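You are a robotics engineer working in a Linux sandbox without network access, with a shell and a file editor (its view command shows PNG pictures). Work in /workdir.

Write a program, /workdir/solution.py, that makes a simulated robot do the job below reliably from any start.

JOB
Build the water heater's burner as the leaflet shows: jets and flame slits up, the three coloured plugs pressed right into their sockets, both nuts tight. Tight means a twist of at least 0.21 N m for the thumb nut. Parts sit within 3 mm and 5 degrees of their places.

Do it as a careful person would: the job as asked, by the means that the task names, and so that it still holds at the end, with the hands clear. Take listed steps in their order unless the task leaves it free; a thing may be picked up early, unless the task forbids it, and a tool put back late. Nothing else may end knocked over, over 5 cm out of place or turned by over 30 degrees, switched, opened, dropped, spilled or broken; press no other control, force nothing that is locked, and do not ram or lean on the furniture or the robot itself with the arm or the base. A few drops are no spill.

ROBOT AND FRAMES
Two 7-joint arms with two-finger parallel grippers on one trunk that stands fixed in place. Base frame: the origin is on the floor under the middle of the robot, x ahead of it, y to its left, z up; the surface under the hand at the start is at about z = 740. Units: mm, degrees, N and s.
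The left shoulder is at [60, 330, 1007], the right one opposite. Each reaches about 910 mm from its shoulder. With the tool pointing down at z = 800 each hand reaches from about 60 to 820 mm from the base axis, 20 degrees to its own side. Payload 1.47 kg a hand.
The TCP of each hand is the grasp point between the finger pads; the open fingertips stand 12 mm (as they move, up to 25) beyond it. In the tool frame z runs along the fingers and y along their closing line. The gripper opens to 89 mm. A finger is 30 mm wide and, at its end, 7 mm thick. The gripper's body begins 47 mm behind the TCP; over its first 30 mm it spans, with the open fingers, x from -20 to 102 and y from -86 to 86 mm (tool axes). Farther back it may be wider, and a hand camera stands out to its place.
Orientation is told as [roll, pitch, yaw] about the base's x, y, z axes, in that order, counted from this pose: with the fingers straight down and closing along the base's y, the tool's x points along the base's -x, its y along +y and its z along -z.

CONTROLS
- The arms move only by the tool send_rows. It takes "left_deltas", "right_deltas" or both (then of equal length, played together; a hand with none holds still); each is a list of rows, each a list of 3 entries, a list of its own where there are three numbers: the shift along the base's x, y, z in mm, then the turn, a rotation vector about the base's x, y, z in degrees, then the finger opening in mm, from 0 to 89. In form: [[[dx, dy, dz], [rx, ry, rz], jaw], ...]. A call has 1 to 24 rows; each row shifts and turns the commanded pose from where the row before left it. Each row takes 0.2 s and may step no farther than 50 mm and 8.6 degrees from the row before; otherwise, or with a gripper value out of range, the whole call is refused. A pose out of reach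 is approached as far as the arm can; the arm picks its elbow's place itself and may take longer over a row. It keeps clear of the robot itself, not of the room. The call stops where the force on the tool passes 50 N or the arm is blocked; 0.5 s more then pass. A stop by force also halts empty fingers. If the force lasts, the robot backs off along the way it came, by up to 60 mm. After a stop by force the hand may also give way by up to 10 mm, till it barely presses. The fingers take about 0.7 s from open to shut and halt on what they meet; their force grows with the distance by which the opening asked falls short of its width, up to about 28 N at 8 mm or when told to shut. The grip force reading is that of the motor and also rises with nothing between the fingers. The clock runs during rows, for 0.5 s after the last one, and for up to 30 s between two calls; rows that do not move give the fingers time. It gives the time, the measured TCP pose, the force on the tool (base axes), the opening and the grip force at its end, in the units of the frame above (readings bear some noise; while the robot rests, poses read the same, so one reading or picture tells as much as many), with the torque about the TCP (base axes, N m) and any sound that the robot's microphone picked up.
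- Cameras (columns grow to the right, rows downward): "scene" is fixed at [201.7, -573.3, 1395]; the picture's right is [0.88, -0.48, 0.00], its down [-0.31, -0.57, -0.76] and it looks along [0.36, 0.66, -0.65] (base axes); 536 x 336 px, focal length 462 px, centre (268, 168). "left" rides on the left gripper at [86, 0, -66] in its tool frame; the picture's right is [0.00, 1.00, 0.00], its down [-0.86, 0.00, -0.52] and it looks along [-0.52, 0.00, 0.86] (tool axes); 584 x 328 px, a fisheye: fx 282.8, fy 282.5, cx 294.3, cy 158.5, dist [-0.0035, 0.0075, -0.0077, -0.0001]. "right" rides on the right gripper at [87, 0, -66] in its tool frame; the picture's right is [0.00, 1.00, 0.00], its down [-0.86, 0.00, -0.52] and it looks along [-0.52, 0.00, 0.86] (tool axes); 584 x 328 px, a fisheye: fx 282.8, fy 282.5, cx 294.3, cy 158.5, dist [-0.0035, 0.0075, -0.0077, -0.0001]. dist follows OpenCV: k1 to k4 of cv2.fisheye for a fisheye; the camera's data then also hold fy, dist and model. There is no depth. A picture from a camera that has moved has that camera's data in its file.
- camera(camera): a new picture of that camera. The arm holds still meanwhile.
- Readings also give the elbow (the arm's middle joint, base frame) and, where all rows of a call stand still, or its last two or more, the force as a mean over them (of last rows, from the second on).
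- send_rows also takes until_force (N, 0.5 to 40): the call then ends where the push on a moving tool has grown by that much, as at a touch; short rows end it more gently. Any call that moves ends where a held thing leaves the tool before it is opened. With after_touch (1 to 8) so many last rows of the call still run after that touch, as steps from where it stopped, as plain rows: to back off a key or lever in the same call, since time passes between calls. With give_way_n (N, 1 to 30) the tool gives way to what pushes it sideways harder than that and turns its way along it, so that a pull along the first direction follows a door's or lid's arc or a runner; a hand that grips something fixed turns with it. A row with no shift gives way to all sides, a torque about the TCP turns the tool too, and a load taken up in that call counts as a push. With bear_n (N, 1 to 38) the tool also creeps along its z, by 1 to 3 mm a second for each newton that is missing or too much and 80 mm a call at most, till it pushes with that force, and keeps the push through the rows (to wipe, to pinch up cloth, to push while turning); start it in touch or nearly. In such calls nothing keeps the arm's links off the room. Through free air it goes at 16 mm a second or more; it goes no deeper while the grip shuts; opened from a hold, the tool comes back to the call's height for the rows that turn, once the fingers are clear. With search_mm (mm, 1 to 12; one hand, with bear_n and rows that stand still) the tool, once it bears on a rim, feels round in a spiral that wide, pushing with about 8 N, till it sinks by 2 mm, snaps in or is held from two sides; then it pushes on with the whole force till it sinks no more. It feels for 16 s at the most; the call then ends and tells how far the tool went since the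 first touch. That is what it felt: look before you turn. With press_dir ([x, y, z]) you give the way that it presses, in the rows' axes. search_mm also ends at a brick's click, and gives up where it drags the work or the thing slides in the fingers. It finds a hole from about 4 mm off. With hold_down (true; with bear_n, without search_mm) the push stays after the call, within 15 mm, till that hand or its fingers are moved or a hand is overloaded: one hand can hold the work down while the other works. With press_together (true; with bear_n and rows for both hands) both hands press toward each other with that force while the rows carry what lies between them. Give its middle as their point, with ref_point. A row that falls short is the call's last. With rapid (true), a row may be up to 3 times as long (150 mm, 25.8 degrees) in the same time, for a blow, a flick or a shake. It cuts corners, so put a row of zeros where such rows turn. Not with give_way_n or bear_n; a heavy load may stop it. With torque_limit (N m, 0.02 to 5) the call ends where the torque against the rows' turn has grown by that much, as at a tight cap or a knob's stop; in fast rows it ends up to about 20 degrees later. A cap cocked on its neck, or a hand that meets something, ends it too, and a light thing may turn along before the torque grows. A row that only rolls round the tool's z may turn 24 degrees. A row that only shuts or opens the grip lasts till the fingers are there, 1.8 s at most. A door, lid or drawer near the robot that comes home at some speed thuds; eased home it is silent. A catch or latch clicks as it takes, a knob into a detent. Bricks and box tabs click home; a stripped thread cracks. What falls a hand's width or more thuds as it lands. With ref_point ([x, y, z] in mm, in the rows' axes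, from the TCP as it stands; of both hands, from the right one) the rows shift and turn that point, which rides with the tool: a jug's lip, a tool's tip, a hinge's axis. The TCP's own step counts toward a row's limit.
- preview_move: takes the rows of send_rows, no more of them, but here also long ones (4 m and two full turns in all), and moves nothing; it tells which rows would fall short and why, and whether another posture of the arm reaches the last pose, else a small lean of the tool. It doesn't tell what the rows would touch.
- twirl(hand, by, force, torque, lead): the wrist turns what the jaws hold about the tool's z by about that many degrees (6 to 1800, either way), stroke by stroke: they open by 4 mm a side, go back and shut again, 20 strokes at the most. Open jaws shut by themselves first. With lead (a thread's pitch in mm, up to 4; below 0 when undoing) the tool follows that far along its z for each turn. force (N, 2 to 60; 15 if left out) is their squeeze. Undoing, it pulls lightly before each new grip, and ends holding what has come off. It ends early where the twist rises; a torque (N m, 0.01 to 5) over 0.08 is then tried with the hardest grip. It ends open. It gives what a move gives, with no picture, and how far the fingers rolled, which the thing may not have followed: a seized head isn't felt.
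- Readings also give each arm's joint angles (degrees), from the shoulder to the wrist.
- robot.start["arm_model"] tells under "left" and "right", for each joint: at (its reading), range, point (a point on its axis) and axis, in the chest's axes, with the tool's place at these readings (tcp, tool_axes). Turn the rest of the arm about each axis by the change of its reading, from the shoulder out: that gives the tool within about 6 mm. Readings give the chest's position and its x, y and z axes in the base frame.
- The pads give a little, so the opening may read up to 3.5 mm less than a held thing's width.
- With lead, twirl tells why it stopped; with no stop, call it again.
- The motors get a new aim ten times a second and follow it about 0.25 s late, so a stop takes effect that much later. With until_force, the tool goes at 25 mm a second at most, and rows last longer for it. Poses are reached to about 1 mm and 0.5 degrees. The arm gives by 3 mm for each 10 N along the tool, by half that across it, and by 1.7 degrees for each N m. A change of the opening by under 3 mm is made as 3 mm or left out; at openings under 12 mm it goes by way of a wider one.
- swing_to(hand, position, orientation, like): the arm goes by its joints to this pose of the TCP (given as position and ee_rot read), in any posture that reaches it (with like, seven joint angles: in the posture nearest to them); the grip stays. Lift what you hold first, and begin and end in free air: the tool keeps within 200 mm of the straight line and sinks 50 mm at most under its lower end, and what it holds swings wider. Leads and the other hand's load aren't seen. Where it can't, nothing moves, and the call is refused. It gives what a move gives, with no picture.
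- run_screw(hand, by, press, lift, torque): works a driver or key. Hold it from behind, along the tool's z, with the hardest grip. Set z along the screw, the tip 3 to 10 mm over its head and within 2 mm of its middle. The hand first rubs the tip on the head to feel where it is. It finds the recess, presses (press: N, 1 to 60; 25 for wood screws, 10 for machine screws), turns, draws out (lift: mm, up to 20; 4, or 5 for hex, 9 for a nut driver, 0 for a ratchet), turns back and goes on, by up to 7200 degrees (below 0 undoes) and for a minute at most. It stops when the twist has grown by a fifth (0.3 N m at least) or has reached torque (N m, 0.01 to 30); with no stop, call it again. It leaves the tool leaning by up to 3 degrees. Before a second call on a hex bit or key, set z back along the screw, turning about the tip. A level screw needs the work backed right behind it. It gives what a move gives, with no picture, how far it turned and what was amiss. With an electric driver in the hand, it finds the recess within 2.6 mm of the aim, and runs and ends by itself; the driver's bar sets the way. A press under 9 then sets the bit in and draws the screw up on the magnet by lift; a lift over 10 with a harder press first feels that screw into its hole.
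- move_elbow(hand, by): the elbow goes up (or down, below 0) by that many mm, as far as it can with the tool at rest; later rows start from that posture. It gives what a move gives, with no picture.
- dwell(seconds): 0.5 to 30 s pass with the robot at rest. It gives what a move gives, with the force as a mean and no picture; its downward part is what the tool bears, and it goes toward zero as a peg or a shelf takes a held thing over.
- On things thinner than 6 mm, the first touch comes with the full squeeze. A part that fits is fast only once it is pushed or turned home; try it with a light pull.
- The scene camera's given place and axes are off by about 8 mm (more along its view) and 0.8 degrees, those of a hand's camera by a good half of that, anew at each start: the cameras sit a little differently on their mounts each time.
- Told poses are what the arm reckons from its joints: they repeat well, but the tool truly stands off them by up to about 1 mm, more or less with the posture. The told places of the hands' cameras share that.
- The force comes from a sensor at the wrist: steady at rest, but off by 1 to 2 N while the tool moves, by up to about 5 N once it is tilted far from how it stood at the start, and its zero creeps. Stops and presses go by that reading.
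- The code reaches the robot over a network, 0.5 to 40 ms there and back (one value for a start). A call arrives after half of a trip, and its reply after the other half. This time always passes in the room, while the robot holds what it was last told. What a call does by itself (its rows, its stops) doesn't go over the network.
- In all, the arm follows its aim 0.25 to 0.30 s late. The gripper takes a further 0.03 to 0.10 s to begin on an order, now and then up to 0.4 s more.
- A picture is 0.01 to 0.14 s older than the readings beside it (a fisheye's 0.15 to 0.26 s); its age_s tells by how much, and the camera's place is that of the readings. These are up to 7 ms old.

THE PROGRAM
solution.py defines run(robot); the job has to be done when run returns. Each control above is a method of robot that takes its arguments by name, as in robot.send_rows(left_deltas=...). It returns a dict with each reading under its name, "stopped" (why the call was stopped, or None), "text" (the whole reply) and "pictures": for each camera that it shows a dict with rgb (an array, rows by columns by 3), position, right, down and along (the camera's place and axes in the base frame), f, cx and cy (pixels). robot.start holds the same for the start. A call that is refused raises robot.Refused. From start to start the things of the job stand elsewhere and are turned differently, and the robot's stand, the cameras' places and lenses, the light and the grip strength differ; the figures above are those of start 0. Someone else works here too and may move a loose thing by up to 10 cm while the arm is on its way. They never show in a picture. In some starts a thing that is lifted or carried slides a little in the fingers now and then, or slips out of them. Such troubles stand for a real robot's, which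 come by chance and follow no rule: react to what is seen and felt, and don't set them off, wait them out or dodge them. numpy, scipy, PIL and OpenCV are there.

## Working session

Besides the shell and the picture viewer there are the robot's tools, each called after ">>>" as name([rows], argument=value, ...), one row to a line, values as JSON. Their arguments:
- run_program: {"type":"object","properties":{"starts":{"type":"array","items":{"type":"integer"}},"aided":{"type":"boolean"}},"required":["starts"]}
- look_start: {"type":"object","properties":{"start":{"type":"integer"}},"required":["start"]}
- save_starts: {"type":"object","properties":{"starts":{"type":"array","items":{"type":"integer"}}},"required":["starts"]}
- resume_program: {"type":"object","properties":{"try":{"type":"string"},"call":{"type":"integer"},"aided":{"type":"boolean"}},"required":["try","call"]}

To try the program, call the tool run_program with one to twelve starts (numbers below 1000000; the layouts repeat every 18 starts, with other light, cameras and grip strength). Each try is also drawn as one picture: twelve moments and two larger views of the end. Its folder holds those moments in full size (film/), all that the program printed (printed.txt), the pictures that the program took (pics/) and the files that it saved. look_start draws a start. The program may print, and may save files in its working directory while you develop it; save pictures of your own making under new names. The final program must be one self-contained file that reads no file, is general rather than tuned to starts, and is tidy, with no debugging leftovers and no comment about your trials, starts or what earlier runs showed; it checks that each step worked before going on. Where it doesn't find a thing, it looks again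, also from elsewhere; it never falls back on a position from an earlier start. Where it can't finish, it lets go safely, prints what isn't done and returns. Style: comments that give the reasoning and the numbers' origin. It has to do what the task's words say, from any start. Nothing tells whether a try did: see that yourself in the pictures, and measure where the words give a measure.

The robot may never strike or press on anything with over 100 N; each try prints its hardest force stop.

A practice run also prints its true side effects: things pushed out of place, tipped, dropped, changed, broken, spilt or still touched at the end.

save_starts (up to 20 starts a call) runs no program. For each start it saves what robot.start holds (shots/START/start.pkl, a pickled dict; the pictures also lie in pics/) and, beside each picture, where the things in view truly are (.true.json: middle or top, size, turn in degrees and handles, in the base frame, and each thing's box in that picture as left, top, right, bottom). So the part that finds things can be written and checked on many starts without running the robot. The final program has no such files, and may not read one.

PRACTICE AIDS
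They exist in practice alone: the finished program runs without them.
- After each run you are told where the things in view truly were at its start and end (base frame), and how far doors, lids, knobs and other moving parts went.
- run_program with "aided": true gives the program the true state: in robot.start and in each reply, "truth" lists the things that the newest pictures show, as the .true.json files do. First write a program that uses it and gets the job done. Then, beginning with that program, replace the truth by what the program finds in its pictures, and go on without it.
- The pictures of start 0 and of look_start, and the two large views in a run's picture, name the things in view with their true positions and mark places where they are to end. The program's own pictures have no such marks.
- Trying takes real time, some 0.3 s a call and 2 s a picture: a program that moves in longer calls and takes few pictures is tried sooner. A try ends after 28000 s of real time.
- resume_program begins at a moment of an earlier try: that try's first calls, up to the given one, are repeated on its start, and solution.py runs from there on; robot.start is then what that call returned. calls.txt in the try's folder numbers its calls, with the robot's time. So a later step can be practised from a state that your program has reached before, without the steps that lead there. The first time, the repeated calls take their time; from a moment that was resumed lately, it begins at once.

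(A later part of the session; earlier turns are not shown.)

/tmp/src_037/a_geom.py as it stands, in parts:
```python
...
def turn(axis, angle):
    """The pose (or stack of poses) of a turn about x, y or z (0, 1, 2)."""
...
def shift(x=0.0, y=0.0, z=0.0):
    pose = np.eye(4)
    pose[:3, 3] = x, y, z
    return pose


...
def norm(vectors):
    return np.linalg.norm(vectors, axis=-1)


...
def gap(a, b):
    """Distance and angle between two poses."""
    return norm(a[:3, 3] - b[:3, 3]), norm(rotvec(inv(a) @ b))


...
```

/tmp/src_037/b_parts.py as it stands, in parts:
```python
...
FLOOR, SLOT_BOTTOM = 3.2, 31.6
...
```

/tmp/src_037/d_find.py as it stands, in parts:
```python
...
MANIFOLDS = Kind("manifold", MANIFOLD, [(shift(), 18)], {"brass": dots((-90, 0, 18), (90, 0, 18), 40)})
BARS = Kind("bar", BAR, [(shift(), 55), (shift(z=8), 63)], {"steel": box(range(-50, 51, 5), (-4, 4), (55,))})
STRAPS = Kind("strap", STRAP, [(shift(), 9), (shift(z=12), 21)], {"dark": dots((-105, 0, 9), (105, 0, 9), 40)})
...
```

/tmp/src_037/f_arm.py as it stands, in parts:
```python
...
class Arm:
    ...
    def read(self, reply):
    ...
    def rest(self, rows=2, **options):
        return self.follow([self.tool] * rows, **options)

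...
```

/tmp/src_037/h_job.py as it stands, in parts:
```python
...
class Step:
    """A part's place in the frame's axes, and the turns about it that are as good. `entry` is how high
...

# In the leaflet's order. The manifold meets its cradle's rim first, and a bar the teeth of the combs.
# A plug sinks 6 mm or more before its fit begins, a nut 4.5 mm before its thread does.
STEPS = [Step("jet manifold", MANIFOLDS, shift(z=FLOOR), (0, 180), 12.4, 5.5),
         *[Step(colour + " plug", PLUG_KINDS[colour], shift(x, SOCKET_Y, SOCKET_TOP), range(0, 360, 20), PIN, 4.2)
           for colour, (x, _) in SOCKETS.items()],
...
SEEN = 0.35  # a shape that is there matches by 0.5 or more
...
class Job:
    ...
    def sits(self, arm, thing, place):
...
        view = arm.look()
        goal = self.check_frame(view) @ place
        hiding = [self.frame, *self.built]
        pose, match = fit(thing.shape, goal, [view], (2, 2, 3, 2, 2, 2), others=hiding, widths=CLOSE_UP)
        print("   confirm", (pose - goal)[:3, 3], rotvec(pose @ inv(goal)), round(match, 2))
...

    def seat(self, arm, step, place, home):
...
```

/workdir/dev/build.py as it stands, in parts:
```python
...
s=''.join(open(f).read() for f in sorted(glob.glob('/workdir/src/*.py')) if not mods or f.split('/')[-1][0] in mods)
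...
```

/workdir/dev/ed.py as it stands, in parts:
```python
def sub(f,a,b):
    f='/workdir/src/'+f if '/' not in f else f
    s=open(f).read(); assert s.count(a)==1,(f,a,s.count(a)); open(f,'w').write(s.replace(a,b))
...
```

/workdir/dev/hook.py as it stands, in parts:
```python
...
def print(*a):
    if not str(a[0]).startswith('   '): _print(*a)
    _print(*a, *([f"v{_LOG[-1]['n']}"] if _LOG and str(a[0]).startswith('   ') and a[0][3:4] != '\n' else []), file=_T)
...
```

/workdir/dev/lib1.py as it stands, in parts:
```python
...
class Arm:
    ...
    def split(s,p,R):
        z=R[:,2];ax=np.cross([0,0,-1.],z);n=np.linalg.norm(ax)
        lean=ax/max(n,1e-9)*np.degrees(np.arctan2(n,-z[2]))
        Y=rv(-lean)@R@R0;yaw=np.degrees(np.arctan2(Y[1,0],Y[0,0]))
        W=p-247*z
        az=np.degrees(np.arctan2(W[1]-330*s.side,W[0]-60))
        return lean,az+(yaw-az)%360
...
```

>>> resume_program(try="037_start2030", call=921, aided=true)

```text
start 2030: the program ran to its end; ended at 1632 s after 7 calls; force stops 0; side effects: none; picture: runs/039_start2030/film.png
truly, at the start (base frame, mm): burner frame middle [555.0, -50.0, 794.0], turned -90.0 degrees; jet manifold middle [673.0, -49.0, 753.0], turned -94.0 degrees; burner bar middle [415.0, 189.0, 775.0], turned -105.0 degrees; burner bar middle [406.0, 156.0, 775.0], turned -105.0 degrees; burner bar middle [398.0, 123.0, 775.0], turned -105.0 degrees; burner bar middle [532.0, -262.0, 775.0], turned -74.0 degrees; burner bar middle [541.0, -295.0, 775.0], turned -74.0 degrees; burner bar middle [551.0, -327.0, 775.0], turned -74.0 degrees; clamp strap middle [741.0, 2.0, 756.0], turned -89.0 degrees; thumb nut middle [512.0, 204.0, 747.0], turned 85.0 degrees; thumb nut middle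 [602.0, 116.0, 747.0], turned 104.0 degrees; pilot nozzle middle [370.0, -54.0, 747.0], turned -122.0 degrees; spark plug middle [705.0, -239.0, 747.0], turned 62.0 degrees; flame probe middle [390.0, -276.0, 747.0], turned 125.0 degrees; slotted block middle [406.0, 156.0, 751.0], turned -105.0 degrees; vinegar bottle middle [448.0, 310.0, 793.0], turned -90.0 degrees
truly, at the end (base frame, mm): burner frame middle [554.0, -53.0, 794.0], turned -90.0 degrees; jet manifold middle [572.0, -55.0, 763.0], turned 90.0 degrees; burner bar middle [571.0, -37.0, 802.0], turned -90.0 degrees; burner bar middle [571.0, -7.0, 800.0], turned -90.0 degrees; burner bar middle [572.0, 22.0, 799.0], turned -90.0 degrees; burner bar middle [571.0, -66.0, 804.0], turned -90.0 degrees; burner bar middle [571.0, -96.0, 806.0], turned -90.0 degrees; burner bar middle [571.0, -127.0, 808.0], turned -90.0 degrees; clamp strap middle [571.0, -52.0, 837.0], turned -90.0 degrees; thumb nut middle [512.0, 204.0, 747.0], turned 85.0 degrees; thumb nut middle [572.0, 60.0, 844.0], turned -55.0 degrees; pilot nozzle middle [493.0, -53.0, 808.0], turned -178.0 degrees; spark plug middle [493.0, -13.0, 807.0], turned 148.0 degrees; flame probe middle [493.0, -93.0, 808.0], turned 148.0 degrees; strap rest middle [741.0, 2.0, 746.0], turned -89.0 degrees; slotted block middle [406.0, 155.0, 751.0], turned -105.0 degrees
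torque asked for']
    {'name': 'thumb nut', 'centre': [512.0, 204.0, 747.0], 'size': [28.0, 28.0, 14.0], 'yaw': 85.0, 'tilt': 0, 'foot_top_z': [740.0, 754.0]}
    {'name': 'thumb nut', 'centre': [572.0, 60.0, 844.0], 'size': [28.0, 28.0, 14.0], 'yaw': -42.0, 'tilt': 0, 'foot_top_z': [837.0, 851.0]}
['taken']
    {'name': 'thumb nut', 'centre': [512.0, 204.0, 747.0], 'size': [28.0, 28.0, 14.0], 'yaw': 85.0, 'tilt': 0, 'foot_top_z': [740.0, 754.0]}
    {'name': 'thumb nut', 'centre': [572.0, 60.0, 844.0], 'size': [28.0, 28.0, 14.0], 'yaw': -42.0, 'tilt': 0, 'foot_top_z': [837.0, 851.0]}
['t: 1620.5', 'left_position: [574.6, 59.1, 862.4]', 'left_ee_rot: [0.0, 0.7, 158.7]', 'left_ft_force: [-0.2, -0.7, -0.3]', 'left_ft_torque: [0.1, -0.02, 0.01]', 'left_grip_width: 38.8', 'left_gripper_force: 0.1', 'left_joint angles: [18.4, 27.2, 11.0, 98.7, -6.3, 53.9, 10.6]', 'fingers rolled: 1.0', 'strokes: 2', 'stopped: the twist at the wrist rose to the torque asked for']
    {'name': 'thumb nut', 'centre': [512.0, 204.0, 747.0], 'size': [28.0, 28.0, 14.0], 'yaw': 85.0, 'tilt': 0, 'foot_top_z': [740.0, 754.0]}
    {'name': 'thumb nut', 'centre': [572.0, 60.0, 844.0], 'size': [28.0, 28.0, 14.0], 'yaw': -44.0, 'tilt': 0, 'foot_top_z': [837.0, 851.0]}
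['taken']
    {'name': 'thumb nut', 'centre': [512.0, 204.0, 747.0], 'size': [28.0, 28.0, 14.0], 'yaw': 85.0, 'tilt': 0, 'foot_top_z': [740.0, 754.0]}
    {'name': 'thumb nut', 'centre': [572.0, 60.0, 844.0], 'size': [28.0, 28.0, 14.0], 'yaw': -44.0, 'tilt': 0, 'foot_top_z': [837.0, 851.0]}
['t: 1632.2', 'left_position: [574.5, 58.6, 862.3]', 'left_ee_rot: [0.2, 0.8, 148.0]', 'left_ft_force: [-0.1, -0.9, -0.4]', 'left_ft_torque: [0.12, -0.01, 0.0]', 'left_grip_width: 38.8', 'left_gripper_force: 0.1', 'left_joint angles: [16.7, 27.4, 12.9, 98.8, -7.0, 53.8, 0.2]', 'fingers rolled: 1.0', 'strokes: 2', 'stopped: the twist at the wrist rose to the torque asked for']
    {'name': 'thumb nut', 'centre': [512.0, 204.0, 747.0], 'size': [28.0, 28.0, 14.0], 'yaw': 85.0, 'tilt': 0, 'foot_top_z': [740.0, 754.0]}
    {'name': 'thumb nut', 'centre': [572.0, 60.0, 844.0], 'size': [28.0, 28.0, 14.0], 'yaw': -55.0, 'tilt': 0, 'foot_top_z': [837.0, 851.0]}
['taken']
    {'name': 'thumb nut', 'centre': [512.0, 204.0, 747.0], 'size': [28.0, 28.0, 14.0], 'yaw': 85.0, 'tilt': 0, 'foot_top_z': [740.0, 754.0]}
    {'name': 'thumb nut', 'centre': [572.0, 60.0, 844.0], 'size': [28.0, 28.0, 14.0], 'yaw': -55.0, 'tilt': 0, 'foot_top_z': [837.0, 851.0]}
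```

```bash
cd /workdir && cp /tmp/final_037.py solution.py && cat runs/039_start2030/printed.txt | cut -c1-700
```

```text
['t: 1597.9', 'left_position: [574.2, 58.9, 862.4]', 'left_ee_rot: [-0.3, 0.8, 160.7]', 'left_ft_force: [-0.3, -1.0, -0.2]', 'left_ft_torque: [0.13, -0.04, 0.01]', 'left_grip_width: 39.2', 'left_gripper_force: 0.0', 'left_joint angles: [18.9, 27.2, 10.6, 98.8, -6.5, 53.9, 12.8]', 'fingers rolled: 742.0', 'strokes: 7', 'stopped: the twist at the wrist rose to the torque asked for']
    {'name': 'thumb nut', 'centre': [512.0, 204.0, 747.0], 'size': [28.0, 28.0, 14.0], 'yaw': 85.0, 'tilt': 0, 'foot_top_z': [740.0, 754.0]}
    {'name': 'thumb nut', 'centre': [572.0, 60.0, 844.0], 'size': [28.0, 28.0, 14.0], 'yaw': -42.0, 'tilt': 0, 'foot_top_z': [837.0, 851.0]}
['taken']
    {'name': 'thumb nut', 'centre': [512.0, 204.0, 747.0], 'size': [28.0, 28.0, 14.0], 'yaw': 85.0, 'tilt': 0, 'foot_top_z': [740.0, 754.0]}
    {'name': 'thumb nut', 'centre': [572.0, 60.0, 844.0], 'size': [28.0, 28.0, 14.0], 'yaw': -42.0, 'tilt': 0, 'foot_top_z': [837.0, 851.0]}
['t: 1609.5', 'left_position: [574.4, 59.0, 862.4]', 'left_ee_rot: [-0.1, 0.7, 160.5]', 'left_ft_force: [-0.2, -0.8, 0.0]', 'left_ft_torque: [0.11, -0.03, 0.01]', 'left_grip_width: 38.8', 'left_gripper_force: 0.1', 'left_joint angles: [18.7, 27.2, 10.7, 98.7, -6.3, 53.9, 12.4]', 'fingers rolled: 0.0', 'strokes: 2', 'stopped: the twist at the wrist rose to the torque asked for']
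    {'name': 'thumb nut', 'centre': [512.0, 204.0, 747.0], 'size': [28.0, 28.0, 14.0], 'yaw': 85.0, 'tilt': 0, 'foot_top_z': [740.0, 754.0]}
    {'name': 'thumb nut', 'centre': [572.0, 60.0, 844.0], 'size': [28.0, 28.0, 14.0], 'yaw': -42.0, 'tilt': 0, 'foot_top_z': [837.0, 851.0]}
['taken']
    {'name': 'thumb nut', 'centre': [512.0, 204.0, 747.0], 'size': [28.0, 28.0, 14.0], 'yaw': 85.0, 'tilt': 0, 'foot_top_z': [740.0, 754.0]}
    {'name': 'thumb nut', 'centre': [572.0, 60.0, 844.0], 'size': [28.0, 28.0, 14.0], 'yaw': -42.0, 'tilt': 0, 'foot_top_z': [837.0, 851.0]}
['t: 1620.5', 'left_position: [574.6, 59.1, 862.4]', 'left_ee_rot: [0.0, 0.7, 158.7]', 'left_ft_force: [-0.2, -0.7, -0.3]', 'left_ft_torque: [0.1, -0.02, 0.01]', 'left_grip_width: 38.8', 'left_gripper_force: 0.1', 'left_joint angles: [18.4, 27.2, 11.0, 98.7, -6.3, 53.9, 10.6]', 'fingers rolled: 1.0', 'strokes: 2', 'stopped: the twist at the wrist rose to the torque asked for']
    {'name': 'thumb nut', 'centre': [512.0, 204.0, 747.0], 'size': [28.0, 28.0, 14.0], 'yaw': 85.0, 'tilt': 0, 'foot_top_z': [740.0, 754.0]}
    {'name': 'thumb nut', 'centre': [572.0, 60.0, 844.0], 'size': [28.0, 28.0, 14.0], 'yaw': -44.0, 'tilt': 0, 'foot_top_z': [837.0, 851.0]}
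['taken']
    {'name': 'thumb nut', 'centre': [512.0, 204.0, 747.0], 'size': [28.0, 28.0, 14.0], 'yaw': 85.0, 'tilt': 0, 'foot_top_z': [740.0, 754.0]}
    {'name': 'thumb nut', 'centre': [572.0, 60.0, 844.0], 'size': [28.0, 28.0, 14.0], 'yaw': -44.0, 'tilt': 0, 'foot_top_z': [837.0, 851.0]}
['t: 1632.2', 'left_position: [574.5, 58.6, 862.3]', 'left_ee_rot: [0.2, 0.8, 148.0]', 'left_ft_force: [-0.1, -0.9, -0.4]', 'left_ft_torque: [0.12, -0.01, 0.0]', 'left_grip_width: 38.8', 'left_gripper_force: 0.1', 'left_joint angles: [16.7, 27.4, 12.9, 98.8, -7.0, 53.8, 0.2]', 'fingers rolled: 1.0', 'strokes: 2', 'stopped: the twist at the wrist rose to the torque asked for']
    {'name': 'thumb nut', 'centre': [512.0, 204.0, 747.0], 'size': [28.0, 28.0, 14.0], 'yaw': 85.0, 'tilt': 0, 'foot_top_z': [740.0, 754.0]}
    {'name': 'thumb nut', 'centre': [572.0, 60.0, 844.0], 'size': [28.0, 28.0, 14.0], 'yaw': -55.0, 'tilt': 0, 'foot_top_z': [837.0, 851.0]}
['taken']
    {'name': 'thumb nut', 'centre': [512.0, 204.0, 747.0], 'size': [28.0, 28.0, 14.0], 'yaw': 85.0, 'tilt': 0, 'foot_top_z': [740.0, 754.0]}
    {'name': 'thumb nut', 'centre': [572.0, 60.0, 844.0], 'size': [28.0, 28.0, 14.0], 'yaw': -55.0, 'tilt': 0, 'foot_top_z': [837.0, 851.0]}
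```

```bash
cd /workdir && cat dev/mont.py | head -30; cat dev/hook.py; ls runs/037_start2030/pics/*.png | wc -l; awk '$4!="send_rows"{printf "%s:%d:%s ",$1,$2,substr($4,1,3)}' runs/037_start2030/calls.txt
```

```text
import sys
from PIL import Image, ImageDraw
out=sys.argv[1];cols=int(sys.argv[2]);sc=float(sys.argv[3]);fs=sys.argv[4:]
ims=[Image.open(f).convert('RGB') for f in fs]
w=int(max(i.size[0] for i in ims)*sc);h=int(max(i.size[1] for i in ims)*sc)
M=Image.new('RGB',(w*cols,h*((len(ims)+cols-1)//cols)))
for k,i in enumerate(ims):
    j=i.resize((int(i.size[0]*sc),int(i.size[1]*sc)),Image.LANCZOS)
    ImageDraw.Draw(j).text((3,3),'/'.join(fs[k].split('/')[-3:]).replace('pics/',''),fill=(255,255,0))
    M.paste(j,((k%cols)*w,(k//cols)*h))
M.save(out)
import pickle, time as _time
np.set_printoptions(precision=1, suppress=True, linewidth=200)
_LOG = []; NEEDED = {FRAMES: 1, **PARTS}
_run, _fit = run, fit
class _Robot:
    def __init__(s, r): s.r, s.start, s.n, s.job = r, r.start, 0, None; s.Refused = r.Refused
    def __getattr__(s, name):
        f = getattr(s.r, name)
        def call(**k):
            r = f(**k); s.n += 1
            if name == 'camera':
                s.truth = r.get('truth')
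            else:
                a = k.get('hand') or ('left' if 'left_deltas' in k else 'right')
                o = {x: y for x, y in k.items() if 'deltas' not in x}
                rows = k.get(a + '_deltas', [])
                d = np.sum([x[0] for x in rows], 0) if rows else ''
                _T.write(f"  #{s.n} {a[0]} {name[:5]} n{len(rows)} d{d} j{rows[-1][2] if rows else ''} {o} -> p{np.array(r[a+'_position'])} F{np.array(r[a+'_ft_force'])} T{np.array(r[a+'_ft_torque']).round(2).tolist()} w{r[a+'_grip_width']} {(r['stopped'] or '').split('hand): ')[-1][:75]}{' q%s' % np.array(r[a+'_joint angles']).astype(int) if len(rows) > 14 or not rows else ''}\n")
                ex = [l for l in r['text'].split('\n') if not l.startswith(('left_', 'right_', 't:', 'chest', 'picture')) and 'joints allow' not in l and not l.startswith(('stops so far', 'stopped in'))]
                if ex: _T.write('      ' + ' | '.join(ex)[:600] + '\n')
            return r
        return call
_T = open('trace.txt', 'w', buffering=1)
_print = print
def print(*a):
    if not str(a[0]).startswith('   '): _print(*a)
    _print(*a, *([f"v{_LOG[-1]['n']}"] if _LOG and str(a[0]).startswith('   ') and a[0][3:4] != '\n' else []), file=_T)
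_look = Arm.look
def _look2(self):
    v = _look(self); v.n = self.robot.n
    v.pic = None
    if self.held is not None and self.robot.truth:
        tr = self.robot.truth; tr = tr['things'] if isinstance(tr, dict) else tr
        c = apply(self.tool @ self.held, [0, 0, 0])
        ts = [t for t in tr if t['name'].split()[-1] in ('bar', 'nut', 'strap', 'manifold', 'plug', 'nozzle') or t['name'] == 'flame probe']
        if ts:
            t = min(ts, key=lambda t: norm(np.array(t['centre']) - c - [0, 0, 15]))
            _T.write(f"  tru {t['name']} in tool {apply(inv(self.tool), t['centre'])} size {t.get('size')}\n")
    _LOG.append(dict(n=v.n, arm=self.name, rgb=v.rgb, told=v.told, focal=v.focal, centre=v.centre, dist=v.dist, tool=v.tool, w=v.opening, camera=v.camera.__dict__, truth=self.robot.truth, fits=[]))
    return v
Arm.look = _look2
def _name(shape):
    return next((k.name for k in NEEDED if k.shape is shape), None)
def fit(shape, pose, views, *a, **k):
    p, m = _fit(shape, pose, views, *a, **k)
    import sys
    who = sys._getframe(1).f_code.co_name
    if who == 'inspect':
        f = _LOG[-1]['fits']
        if not f or f[0][4] < m: f[:] = [(who, _name(shape), pose, p, m)]
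    elif who not in ('find', '<listcomp>', '<genexpr>', 'look_closely', 'pick', 'belief_in'):
        d = inv(pose) @ p
        if who != 'check_load': _T.write(f"  fit {who} {_name(shape)} v{[v.n for v in views]} match {m:.2f} moved {(p-pose)[:3,3]} rot {rotvec(d)} at {p[:3,3]}\n")
        for l in _LOG:
            if l['n'] == views[0].n: l['fits'].append((who, _name(shape), pose, p, m))
    return p, m
_lc = look_closely
def look_closely(thing, views, *a):
    p, m = _lc(thing, views, *a); _LOG[-1]['fits'].append(('pick', thing.kind.name, thing.pose, p, m)); return p, m
def run(robot):
    t0 = _time.time()
    try: _run(_Robot(robot))
    except Exception as e:
        import traceback; print(repr(e), [f'{f.name}:{f.lineno}' for f in traceback.extract_tb(e.__traceback__)][2:])
    finally:
        for l in _LOG: l['rgb'] = cv2.imencode('.png', l['rgb'])[1]
        pickle.dump(_LOG, open('log.pkl', 'wb')); print('real s', round(_time.time() - t0))
_jolted = jolted
def jolted(kind, pose, *a):
    import sys
    r = _jolted(kind, pose, *a); f = sys._getframe(1)
    if f.f_code.co_name == 'seek':
        _LOG[-1]['fits'].append(('seek', kind.name, pose, r[0], r[1]))
        _LOG[-1]['known'] = [(t.kind.name, t.pose) for t in f.f_locals['known']]
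    return r
214
9:20:cam 12:22:cam 15:25:cam 18:28:cam 21:31:cam 24:33:cam 27:37:cam 30:40:cam 33:42:cam 37:50:cam 40:53:cam 43:55:cam 46:58:cam 49:60:cam 52:62:cam 55:65:cam 58:67:cam 61:70:cam 63:82:swi 67:91:cam 70:97:cam 73:103:cam 75:110:swi 78:116:cam 81:122:cam 84:128:cam 87:139:swi 90:175:cam 93:177:cam 99:186:cam 104:195:cam 108:202:cam 118:214:cam 122:223:cam 125:225:cam 131:234:cam 136:243:cam 140:248:cam 177:313:cam 180:315:cam 186:323:cam 191:334:cam 195:340:cam 225:389:cam 228:391:cam 234:400:cam 239:410:cam 243:415:cam 274:461:cam 277:463:cam 283:471:cam 287:476:cam 291:481:cam 305:500:cam 309:511:cam 312:512:cam 318:521:cam 322:525:cam 326:531:cam 339:548:cam 342:552:cam 345:554:cam 351:562:cam 355:568:cam 359:574:cam 373:593:cam 377:601:cam 380:603:cam 386:611:cam 390:615:cam 394:621:cam 407:638:cam 410:641:cam 413:643:cam 419:651:cam 423:656:cam 427:661:cam 441:679:cam 444:683:cam 447:685:cam 453:693:cam 457:697:cam 461:703:cam 471:716:cam 477:727:cam 480:730:cam 483:732:cam 486:735:cam 489:737:cam 492:739:cam 495:742:cam 498:744:cam 501:748:cam 505:756:cam 508:758:cam 511:761:cam 514:763:cam 517:766:cam 520:768:cam 523:771:cam 526:773:cam 529:775:cam 533:814:cam 536:818:cam 539:822:cam 542:826:cam 545:837:swi 548:855:cam 551:857:cam 567:878:cam 573:889:cam 576:892:cam 579:894:cam 582:896:cam 585:899:cam 588:901:cam 591:905:cam 594:907:cam 597:910:cam 601:917:cam 604:920:cam 607:922:cam 610:925:cam 613:927:cam 616:929:cam 619:932:cam 622:934:cam 625:938:cam 629:976:cam 632:980:cam 635:984:cam 638:988:cam 641:999:swi 644:1006:cam 647:1011:cam 650:1015:cam 653:1019:cam 656:1029:swi 659:1036:cam 662:1040:cam 665:1044:cam 668:1048:cam 671:1059:swi 674:1067:cam 677:1071:cam 680:1075:cam 683:1079:cam 686:1090:swi 690:1117:cam 693:1119:cam 706:1136:cam 710:1147:cam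 713:1149:cam 721:1167:swi 724:1171:cam 727:1174:cam 730:1176:cam 733:1180:cam 736:1182:cam 739:1185:cam 742:1189:cam 745:1191:cam 748:1193:cam 752:1201:cam 755:1203:cam 758:1206:cam 761:1210:cam 764:1212:cam 767:1215:cam 770:1217:cam 773:1221:cam 776:1223:cam 781:1266:cam 784:1270:cam 787:1274:cam 790:1278:cam 792:1284:swi 795:1307:cam 798:1309:cam 804:1318:cam 808:1323:cam 812:1327:cam 894:1431:cam 898:1444:cam 901:1446:cam 907:1454:cam 911:1458:cam 915:1462:cam 920:1531:twi 921:1597:twi 926:1614:swi 931:1629:cam 934:1631:cam 940:1640:cam 944:1645:cam 948:1649:cam 1176:1923:cam 1186:1940:cam 1189:1942:cam 1192:1945:cam 1195:1947:cam 1198:1949:cam 1201:1952:cam 1204:1956:cam 1207:1958:cam 1210:1961:cam 1214:1968:cam 1217:1970:cam 1220:1973:cam 1223:1975:cam 1226:1979:cam 1229:1982:cam 1232:1984:cam 1235:1986:cam 1238:1989:cam 1242:2027:cam 1245:2031:cam 1248:2035:cam 1251:2039:cam 1254:2050:swi 1258:2074:cam 1261:2078:cam 1267:2086:cam 1271:2090:cam 1275:2094:cam 1359:2257:twi 1360:2334:twi 
```

```bash
cd /workdir && P=runs/037_start2030/pics && python3 dev/mont.py /tmp/m.png 3 0.9 $(for n in 108 118 305 339 373 407 441 457 461 471 567 706; do ls $P/${n}_*.png; done)
```

```text
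ls: cannot access 'runs/037_start2030/pics/108_*.png': No such file or directory
ls: cannot access 'runs/037_start2030/pics/118_*.png': No such file or directory
ls: cannot access 'runs/037_start2030/pics/305_*.png': No such file or directory
ls: cannot access 'runs/037_start2030/pics/339_*.png': No such file or directory
ls: cannot access 'runs/037_start2030/pics/373_*.png': No such file or directory
ls: cannot access 'runs/037_start2030/pics/407_*.png': No such file or directory
ls: cannot access 'runs/037_start2030/pics/441_*.png': No such file or directory
ls: cannot access 'runs/037_start2030/pics/457_*.png': No such file or directory
ls: cannot access 'runs/037_start2030/pics/461_*.png': No such file or directory
ls: cannot access 'runs/037_start2030/pics/567_*.png': No such file or directory
ls: cannot access 'runs/037_start2030/pics/706_*.png': No such file or directory
```

View /tmp/m.png

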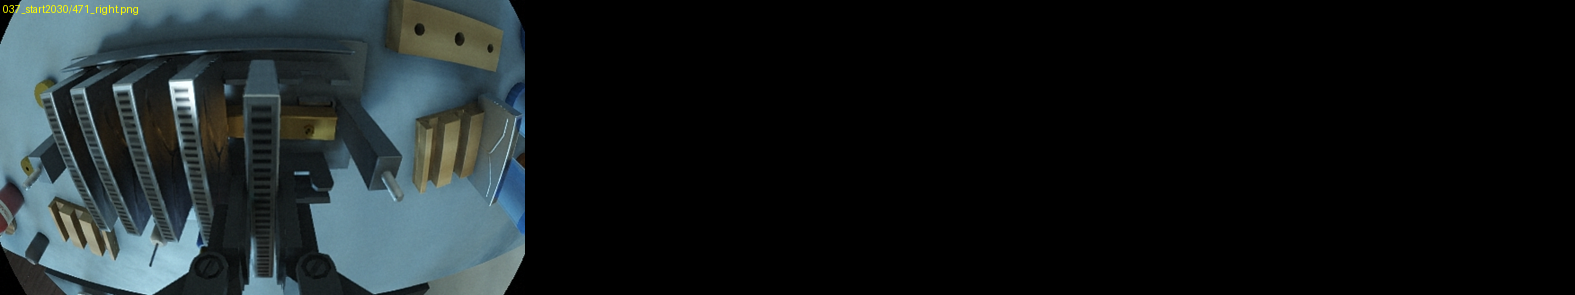

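```bash
cd /workdir && cat > dev/picof.py <<'E'
import sys,glob,os
run=sys.argv[1]
calls=[int(l.split()[0]) for l in open(run+'/calls.txt') if l.split()[3]=='camera']
pics=sorted((p for p in glob.glob(run+'/pics/*.png') if not os.path.basename(p).startswith('000')),key=lambda p:int(os.path.basename(p).split('_')[0]))
m=dict(zip(calls,pics))
print(' '.join(m[int(n)] for n in sys.argv[2:]))
E
python3 dev/mont.py /tmp/m.png 3 0.9 $(python3 dev/picof.py runs/037_start2030 104 108 118 305 339 373 407 441 461 471 567 706)
```

```text
(no output)
```

View /tmp/m.png

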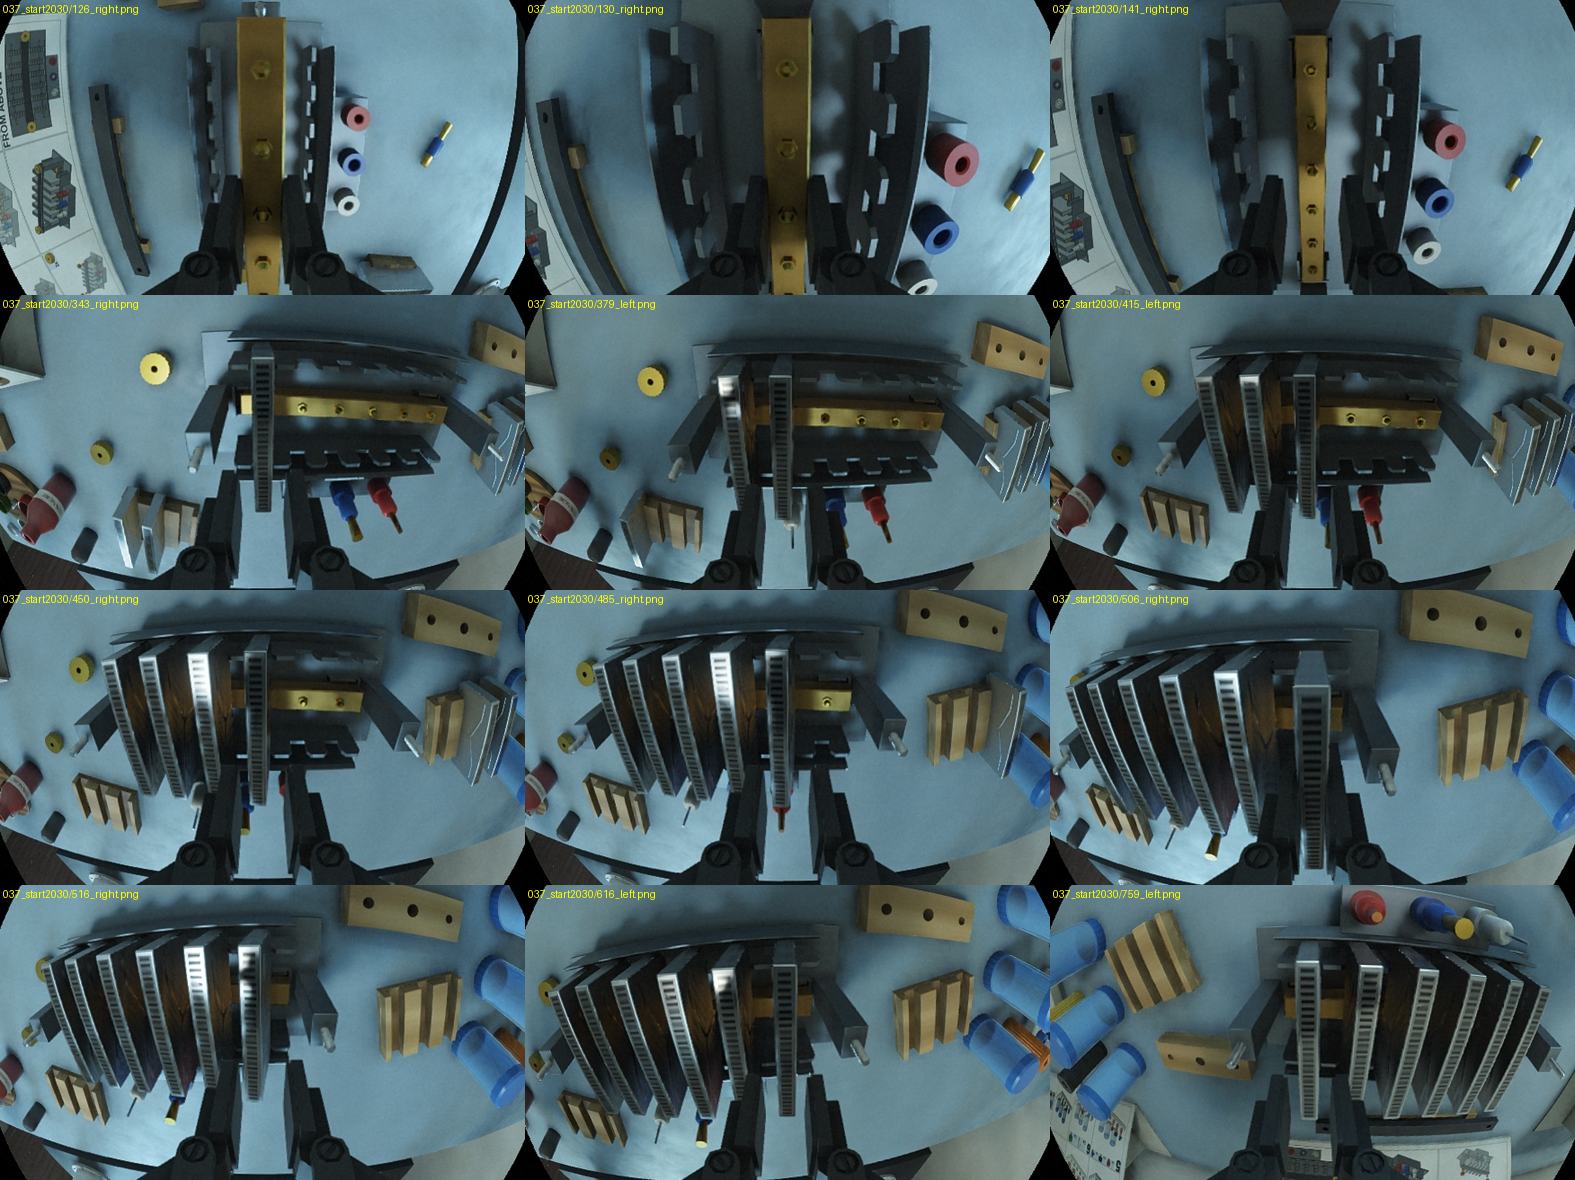

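```bash
cd /workdir && cat > dev/depths.py <<'E'
import sys,glob,re,collections
out=collections.defaultdict(list)
for r in sys.argv[1:]:
  for f in sorted(glob.glob(f'runs/{r}_*/trace.txt')):
    step=None;t=[]
    for l in open(f):
        if re.match(r'(jet manifold|\w+ plug|bar \d|clamp strap|thumb nut \d)\s*$',l): step=l.split()[0];t=[]
        m=re.match(r'\s+touch (\S+)',l)
        if m: t.append(float(m[1]))
        m=re.match(r'\s+confirm (.*)',l)
        if m: out[step].append((f.split('/')[1],t,m[1]));t=[]
for k in ('jet','clamp'):
    print(k)
    for x in out[k]: print('  ',x[0],x[1],x[2])
import numpy as np
print('bar last',sorted(x[1][-1] for x in out['bar'] if x[1]))
print('bar multi',[x[1] for x in out['bar'] if len(x[1])>1])
E
python3 dev/depths.py 034 035 036
```

```text
jet
   034_start108 [10.5, 10.2, 11.9, 6.9, 0.7] [ 0.7  0.8 -0.5] [ 1.1 -1.2  0.1] 0.72 v143
   034_start109 [0.4] [-1.  -0.4  0.4] [-0.3  1.   0.1] 0.71 v121
   034_start110 [0.7] [-0.6  0.1  0. ] [1.2 0.8 0.1] 0.68 v116
   034_start111 [2.6] [-1.   0.6  0.2] [ 0.4  0.8 -0.2] 0.6 v121
   034_start112 [0.6] [-1.3  0.2 -0.2] [0.6 1.  0.1] 0.67 v119
   034_start113 [-1.7] [-0.5  0.1 -1. ] [ 0.6  1.4 -0.2] 0.65 v117
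   034_start114 [-0.1] [-0.9 -0.   0.2] [-0.6  0.7  0.1] 0.68 v124
   034_start115 [2.5] [-0.5  0.1  0.4] [-0.7  1.1 -0.1] 0.67 v119
   034_start116 [2.0] [-0.2  1.   0. ] [ 1.2 -0.9 -0. ] 0.72 v120
   035_start114 [0.2] [-0.8 -0.2  0.2] [-0.5  0.3  0.2] 0.68 v126
   035_start117 [-0.6] [-0.1 -1.   1.6] [ 0.  -0.5  0. ] 0.72 v123
   035_start118 [-0.1] [-0.9 -0.4 -0.1] [0.3 0.6 0.3] 0.71 v113
   035_start119 [-1.2] [-0.1  0.2 -0.8] [ 0.1 -1.5  0.3] 0.71 v119
   035_start120 [0.1] [-0.6  0.1  0.1] [-0.7  0.9  0.4] 0.71 v121
   035_start121 [0.1] [-0.2 -0.2  0.2] [ 0.9  1.5 -0. ] 0.68 v118
   035_start122 [-1.6] [-0.8  0.3  0.1] [ 0.7  0.6 -0.1] 0.7 v124
   035_start123 [-0.2] [-0.7 -0.2  0.3] [-0.6  0.5  0.3] 0.71 v117
   035_start124 [-0.3] [-0.4 -0.2  0.6] [ 0.3  0.8 -0. ] 0.7 v123
   035_start125 [-1.4] [-0.5  0.5  0.7] [ 0.4 -0.1 -0. ] 0.68 v120
   036_start2016 [-1.7] [-0.1  0.2 -0.2] [ 0.3 -0.9  0. ] 0.7 v120
   036_start2017 [-1.3] [-0.8  0.2  0.5] [-0.6  0.7  0.1] 0.64 v119
   036_start2018 [3.2] [-0.2  0.2 -0.1] [0.9 1.1 0.1] 0.66 v117
   036_start2019 [-0.8] [-0.8  0.9  0.9] [1.  0.7 0. ] 0.66 v118
   036_start2020 [3.3] [-0.7  0.2 -0.7] [1.6 1.6 0. ] 0.69 v121
   036_start2021 [1.5] [-1.2 -0.1 -0.6] [1.2 1.8 0.1] 0.62 v118
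   036_start2022 [-0.7] [-0.6 -1.  -1.1] [-0.9  0.2  0. ] 0.62 v122
   036_start2023 [0.8] [-0.9 -0.9 -0.6] [-1.3  1.3 -0.1] 0.68 v119
   036_start2024 [0.7] [ 0.6  0.5 -0.4] [ 1.1 -0.7  0.1] 0.72 v118
clamp
   034_start108 [20.7, 20.7, 20.8, 14.9, 0.5] [ 0.5  0.4 -0. ] [ 0.   0.2 -0.2] 0.69 v848
   034_start109 [-0.8] [-0.3 -0.5 -0.2] [ 0.4  0.  -0.1] 0.61 v596
   034_start110 [18.7, 20.1, 20.1, 20.0, 0.0] [-0.1  0.4 -0.4] [-0.1 -0.1  0.2] 0.69 v596
   034_start111 [0.2] [-0.  -0.5  1.5] [ 0.2 -0.3  0.1] 0.65 v595
   034_start112 [1.2] [-0.6 -0.2  1.4] [-0.5  1.2  0.4] 0.65 v673
   034_start113 [0.3] [0.3 0.3 0.8] [-0.1 -0.  -0.1] 0.63 v582
   034_start115 [7.1] [-0.7  0.5  1.2] [-0.7 -0.2 -0.1] 0.6 v726
   034_start116 [1.7] [ 0.  -0.5  1. ] [0.1 0.1 0.2] 0.69 v570
   035_start114 [2.5] [-0.5 -1.   0. ] [ 0.5  0.  -0.2] 0.62 v577
   035_start117 [1.5] [-0.4 -0.3 -0.2] [-0.3  0.   0.4] 0.68 v584
   035_start118 [-0.0] [-0.6  0.  -0.5] [-0.2 -0.1  0.1] 0.68 v659
   035_start119 [0.7] [ 0.3 -0.3  1.2] [ 0.  -0.4  0. ] 0.69 v575
   035_start120 [-0.1] [-0.1  0.   0.1] [-0.3 -0.1  0.1] 0.64 v574
   035_start121 [0.6] [-0.6  0.2  0.7] [ 0.3 -0.1 -0.2] 0.65 v646
   035_start122 [0.8] [-0.1 -0.1  1.6] [ 0.5 -0.2 -0.1] 0.57 v590
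   035_start123 [0.9] [-0.  -0.4  2.1] [-0.9  0.1  0.1] 0.64 v598
   035_start124 [7.7] [-0.4 -0.   1.3] [-0.5 -0.2 -0.1] 0.68 v540
   035_start125 [18.2, 0.8] [0.4 0.5 0.3] [-0.1  0.1  0.1] 0.69 v618
   036_start2016 [-1.6] [-1.1 -0.5  0.4] [ 0.4  0.1 -0.2] 0.7 v561
   036_start2017 [-0.4] [-0.4  0.3  1.4] [-0.9  0.3  0.1] 0.59 v666
   036_start2018 [0.9] [-0.2  0.8  1.2] [-0.3 -0.2 -0. ] 0.64 v639
   036_start2019 [0.1] [ 0.8 -0.2  0.6] [0.  0.2 0.1] 0.71 v668
   036_start2020 [0.5] [ 0.2 -0.   0.2] [ 0.2 -0.  -0.1] 0.75 v607
   036_start2021 [-0.5] [-0.4 -0.7  0.4] [-0.1  0.2 -0. ] 0.64 v539
   036_start2022 [0.2] [ 0.  -0.6  1.8] [-1. -0.  0.] 0.58 v542
   036_start2023 [-0.2] [ 0.1 -0.3  0.9] [-0.5 -0.1  0.1] 0.66 v555
   036_start2024 [0.5] [ 0.4 -0.7  0.1] [-0.1  0.2 -0. ] 0.77 v569
bar last [-2.1, -1.9, -1.6, -1.3, -1.2, -1.1, -1.0, -0.9, -0.9, -0.8, -0.8, -0.8, -0.8, -0.7, -0.7, -0.7, -0.7, -0.6, -0.6, -0.6, -0.5, -0.5, -0.4, -0.4, -0.4, -0.4, -0.4, -0.3, -0.3, -0.3, -0.2, -0.2, -0.2, -0.1, -0.1, -0.1, -0.1, -0.1, -0.1, -0.1, -0.1, -0.0, 0.0, -0.0, -0.0, -0.0, -0.0, -0.0, 0.1, 0.1, 0.1, 0.1, 0.1, 0.1, 0.1, 0.2, 0.2, 0.2, 0.2, 0.2, 0.2, 0.2, 0.2, 0.2, 0.2, 0.3, 0.3, 0.3, 0.3, 0.3, 0.3, 0.3, 0.3, 0.3, 0.3, 0.3, 0.3, 0.3, 0.3, 0.3, 0.4, 0.4, 0.4, 0.4, 0.4, 0.4, 0.4, 0.4, 0.5, 0.5, 0.5, 0.5, 0.5, 0.5, 0.5, 0.5, 0.5, 0.5, 0.5, 0.5, 0.5, 0.6, 0.6, 0.6, 0.6, 0.6, 0.6, 0.6, 0.6, 0.6, 0.7, 0.7, 0.7, 0.7, 0.7, 0.7, 0.7, 0.8, 0.8, 0.8, 0.8, 0.8, 0.8, 0.8, 0.8, 0.8, 0.9, 0.9, 1.0, 1.0, 1.0, 1.0, 1.0, 1.1, 1.1, 1.2, 1.2, 1.2, 1.3, 1.4, 1.4, 1.6, 1.6, 1.7, 1.7, 1.9, 1.9, 1.9, 2.3, 2.4, 2.6, 2.8, 3.2, 3.3, 3.4, 3.5, 3.7, 3.8, 3.9, 4.0, 4.0, 4.1, 4.7, 5.2, 5.4]
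bar multi []
```

```bash
cd /workdir && grep -n -B3 -A9 "touch 7.7" runs/035_start124/trace.txt | cut -c1-200; cat > dev/depths2.py <<'E'
import sys,glob,re,collections
import numpy as np
out=collections.defaultdict(list)
for r in sys.argv[1:]:
  for f in sorted(glob.glob(f'runs/{r}_*/trace.txt')):
    step=None;z=None;z0=None
    for l in open(f):
        if re.match(r'(jet manifold|\w+ plug|bar \d|clamp strap|thumb nut \d)\s*$',l): step=l.split()[0]
        m=re.search(r' j(\S*) .*-> p\[\s*(\S+)\s+(\S+)\s+(\S+?)\s*\]',l)
        if m and m[1] in('0','0.0'): z=float(m[4])
        m=re.match(r'\s+touch (\S+)',l)
        if m: t=float(m[1]);z0=z
        m=re.match(r'\s+confirm \[(.*?)\]',l)
        if m and z0: out[step].append((round(t+z-z0,1),t,float(m[1].split()[2]),f.split('/')[1]));z0=None
for k,v in out.items():
    v.sort();print(k,len(v),'low',v[0],'high',v[-5:]);a=np.array([x[:3] for x in v]);print('   mean',a.mean(0).round(2),'sd',a.std(0).round(2),'seen max',a[:,2].max(),a[:,2].min())
E
python3 dev/depths2.py 034 035 036
```

```text
582-  #528 r send_ n3 d[0.2 0.1 0. ] j0.0 {} -> p[573.  -93.9 880.2] F[ 0.1 -0.9 -1.8] T[0.08, 0.02, -0.01] w22.1 
583-  #529 r send_ n3 d[ 0.2  0.  -0.5] j0.0 {} -> p[573.1 -93.7 879.2] F[ 0.  -1.  -1.6] T[0.08, 0.03, -0.02] w22.1 
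584-  #530 r send_ n17 d[  0.    0.  -25.3] j0.0 {'until_force': 7} -> p[574.  -94.  864.8] F[ 0.2 -0.8  0.4] T[0.08, -0.01, 0.03] w22.1 the force on the tool changed by as much as was asked; the comm
585:   touch 7.7 v524
586-  #531 r send_ n3 d[0. 0. 0.] j0.0 {} -> p[574.  -93.9 864.8] F[-0.1 -0.9 -0.3] T[0.11, 0.01, -0.03] w22.1 
587-  #532 r send_ n4 d[-0.   0.6 -2.1] j0.0 {} -> p[574.  -93.9 864.8] F[-0.1 -1.2  2.5] T[-0.03, 0.02, -0.12] w22.1 
588-  #533 r send_ n4 d[-0.   0.3 -1.2] j0.0 {} -> p[574.3 -93.7 864.8] F[-2.9 -2.8  5.3] T[0.09, 0.05, -0.04] w22.1 
589-  #534 r send_ n4 d[-0.5 -0.3 -0.2] j0.0 {} -> p[574.3 -93.7 864.8] F[-0.7 -1.7  4.4] T[0.11, 0.04, 0.0] w22.1 
590-  #535 r send_ n4 d[-0.2 -0.6  1.9] j0.0 {} -> p[573.8 -94.1 864.8] F[ 0.4 -0.6  2.6] T[0.35, -0.01, 0.02] w22.1 
591-  #536 r send_ n4 d[ 0.  -0.2  1.3] j0.0 {} -> p[572.3 -94.2 863.7] F[-0.1 -1.2 -0.8] T[0.0, 0.0, -0.04] w22.1 
592-  #537 r send_ n3 d[0. 0. 0.] j30.1 {} -> p[573.1 -94.5 863.5] F[ 0.  -0.8 -0.5] T[0.12, 0.02, -0.03] w30.5 
593-  #538 r send_ n4 d[ 0.2 -0.  50. ] j30.1 {} -> p[573.5 -94.2 914.1] F[-0.2 -1.3 -0.5] T[0.19, 0.01, -0.04] w30.5 
594-  #539 r send_ n1 d[0. 0. 0.] j30.1 {} -> p[573.5 -94.3 914.1] F[-0.1 -0.9 -0.5] T[0.15, 0.02, -0.04] w30.5 
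jet 28 low (-2.4, -1.6, 0.1, '035_start122') high [(1.5, 3.2, -0.1, '036_start2018'), (1.9, 1.5, -0.6, '036_start2021'), (2.4, 2.0, 0.0, '034_start116'), (2.5, 2.5, 0.4, '034_start115'), (2.6, 2.6, 0.2, '034_start111')]
   mean [0.15 0.28 0.  ] sd [1.27 1.41 0.59] seen max 1.6 -1.1
bar 165 low (-2.1, -2.1, -1.4, '034_start113') high [(4.2, 4.0, 1.6, '035_start124'), (4.8, 4.0, 1.6, '035_start121'), (5.0, 4.7, 2.1, '034_start116'), (5.2, 5.2, 4.7, '034_start116'), (5.7, 5.4, -0.2, '035_start117')]
   mean [0.65 0.61 1.37] sd [1.31 1.27 1.38] seen max 6.0 -3.3
clamp 27 low (-1.8, -1.6, 0.4, '036_start2016') high [(1.6, 1.5, -0.2, '035_start117'), (1.7, 1.7, 1.0, '034_start116'), (1.8, -0.1, 0.1, '035_start120'), (2.7, 2.5, 0.0, '035_start114'), (6.6, 7.7, 1.3, '035_start124')]
   mean [0.7  0.93 0.7 ] sd [1.47 2.   0.71] seen max 2.1 -0.5
```

```bash
cd /workdir && export OPENBLAS_NUM_THREADS=1 && python3 - <<'E'
exec(open('dev/ed.py').read())
sub('h_job.py','''# In the leaflet's order. The manifold meets its cradle's rim first, and a bar the teeth of the combs.
# A plug sinks 6 mm or more before its fit begins, a nut 4.5 mm before its thread does.
STEPS = [Step("jet manifold", MANIFOLDS, shift(z=FLOOR), (0, 180), 12.4, 5.5),''','''# In the leaflet's order. The manifold meets its cradle's rim first, and a bar the teeth of the combs.
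# Caught by one end only, the manifold tips in the fingers and sinks halfway, so it has to sink farther than that.
# A plug sinks 6 mm or more before its fit begins, a nut 4.5 mm before its thread does.
STEPS = [Step("jet manifold", MANIFOLDS, shift(z=FLOOR), (0, 180), 12.4, 8.5),''')
sub('h_job.py','''        """Whether a part is seen in its place. Seen from above, its height is far more doubtful than the rest."""''',
'''        """Whether a part is seen in its place, within the task's 3 mm. Seen from above, a bar's height is
        more doubtful than that; one that has caught on the combs stands 10 mm high or more, and aslant."""''')
sub('h_job.py','''        return match > SEEN and norm((pose - goal)[:3, 3] / [3, 3, 9]) < 1 and gap(pose, goal)[1] < 3.5
''','''        limits = [3, 3, 8 if thing.kind is BARS else 3]
        return match > SEEN and norm((pose - goal)[:3, 3] / limits) < 1 and gap(pose, goal)[1] < 3.5
''')
E
cat > dev/x_hang.py <<'E'
_insert = Job.insert
_n = {}
def _ins(self, arm, step, place):
    k = _n[step] = _n.get(step, 0) + 1
    sg = _n.setdefault('sg', 1 if int(self.arms[1].robot.start['right_position'][0]) % 2 else -1)
    if step.kind is MANIFOLDS:
        step.sink = 3.0 if k == 1 else 8.5
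        err = shift(2.4 * sg)
    else:
        step.sink = 4.0 if k == 1 else 9
        err = shift(0, 1.2) @ turn(2, 0.62 * sg) if k < 3 else shift()
    try:
        return _insert(self, arm, step, place @ err)
    finally:
        step.sink = 8.5 if step.kind is MANIFOLDS else 9
Job.insert = _ins
STEPS[:] = [s for s in STEPS if s.kind in (MANIFOLDS, STRAPS)]
E
python3 dev/build.py dev/hook.py dev/x_hang.py
```

```text
(no output)
```

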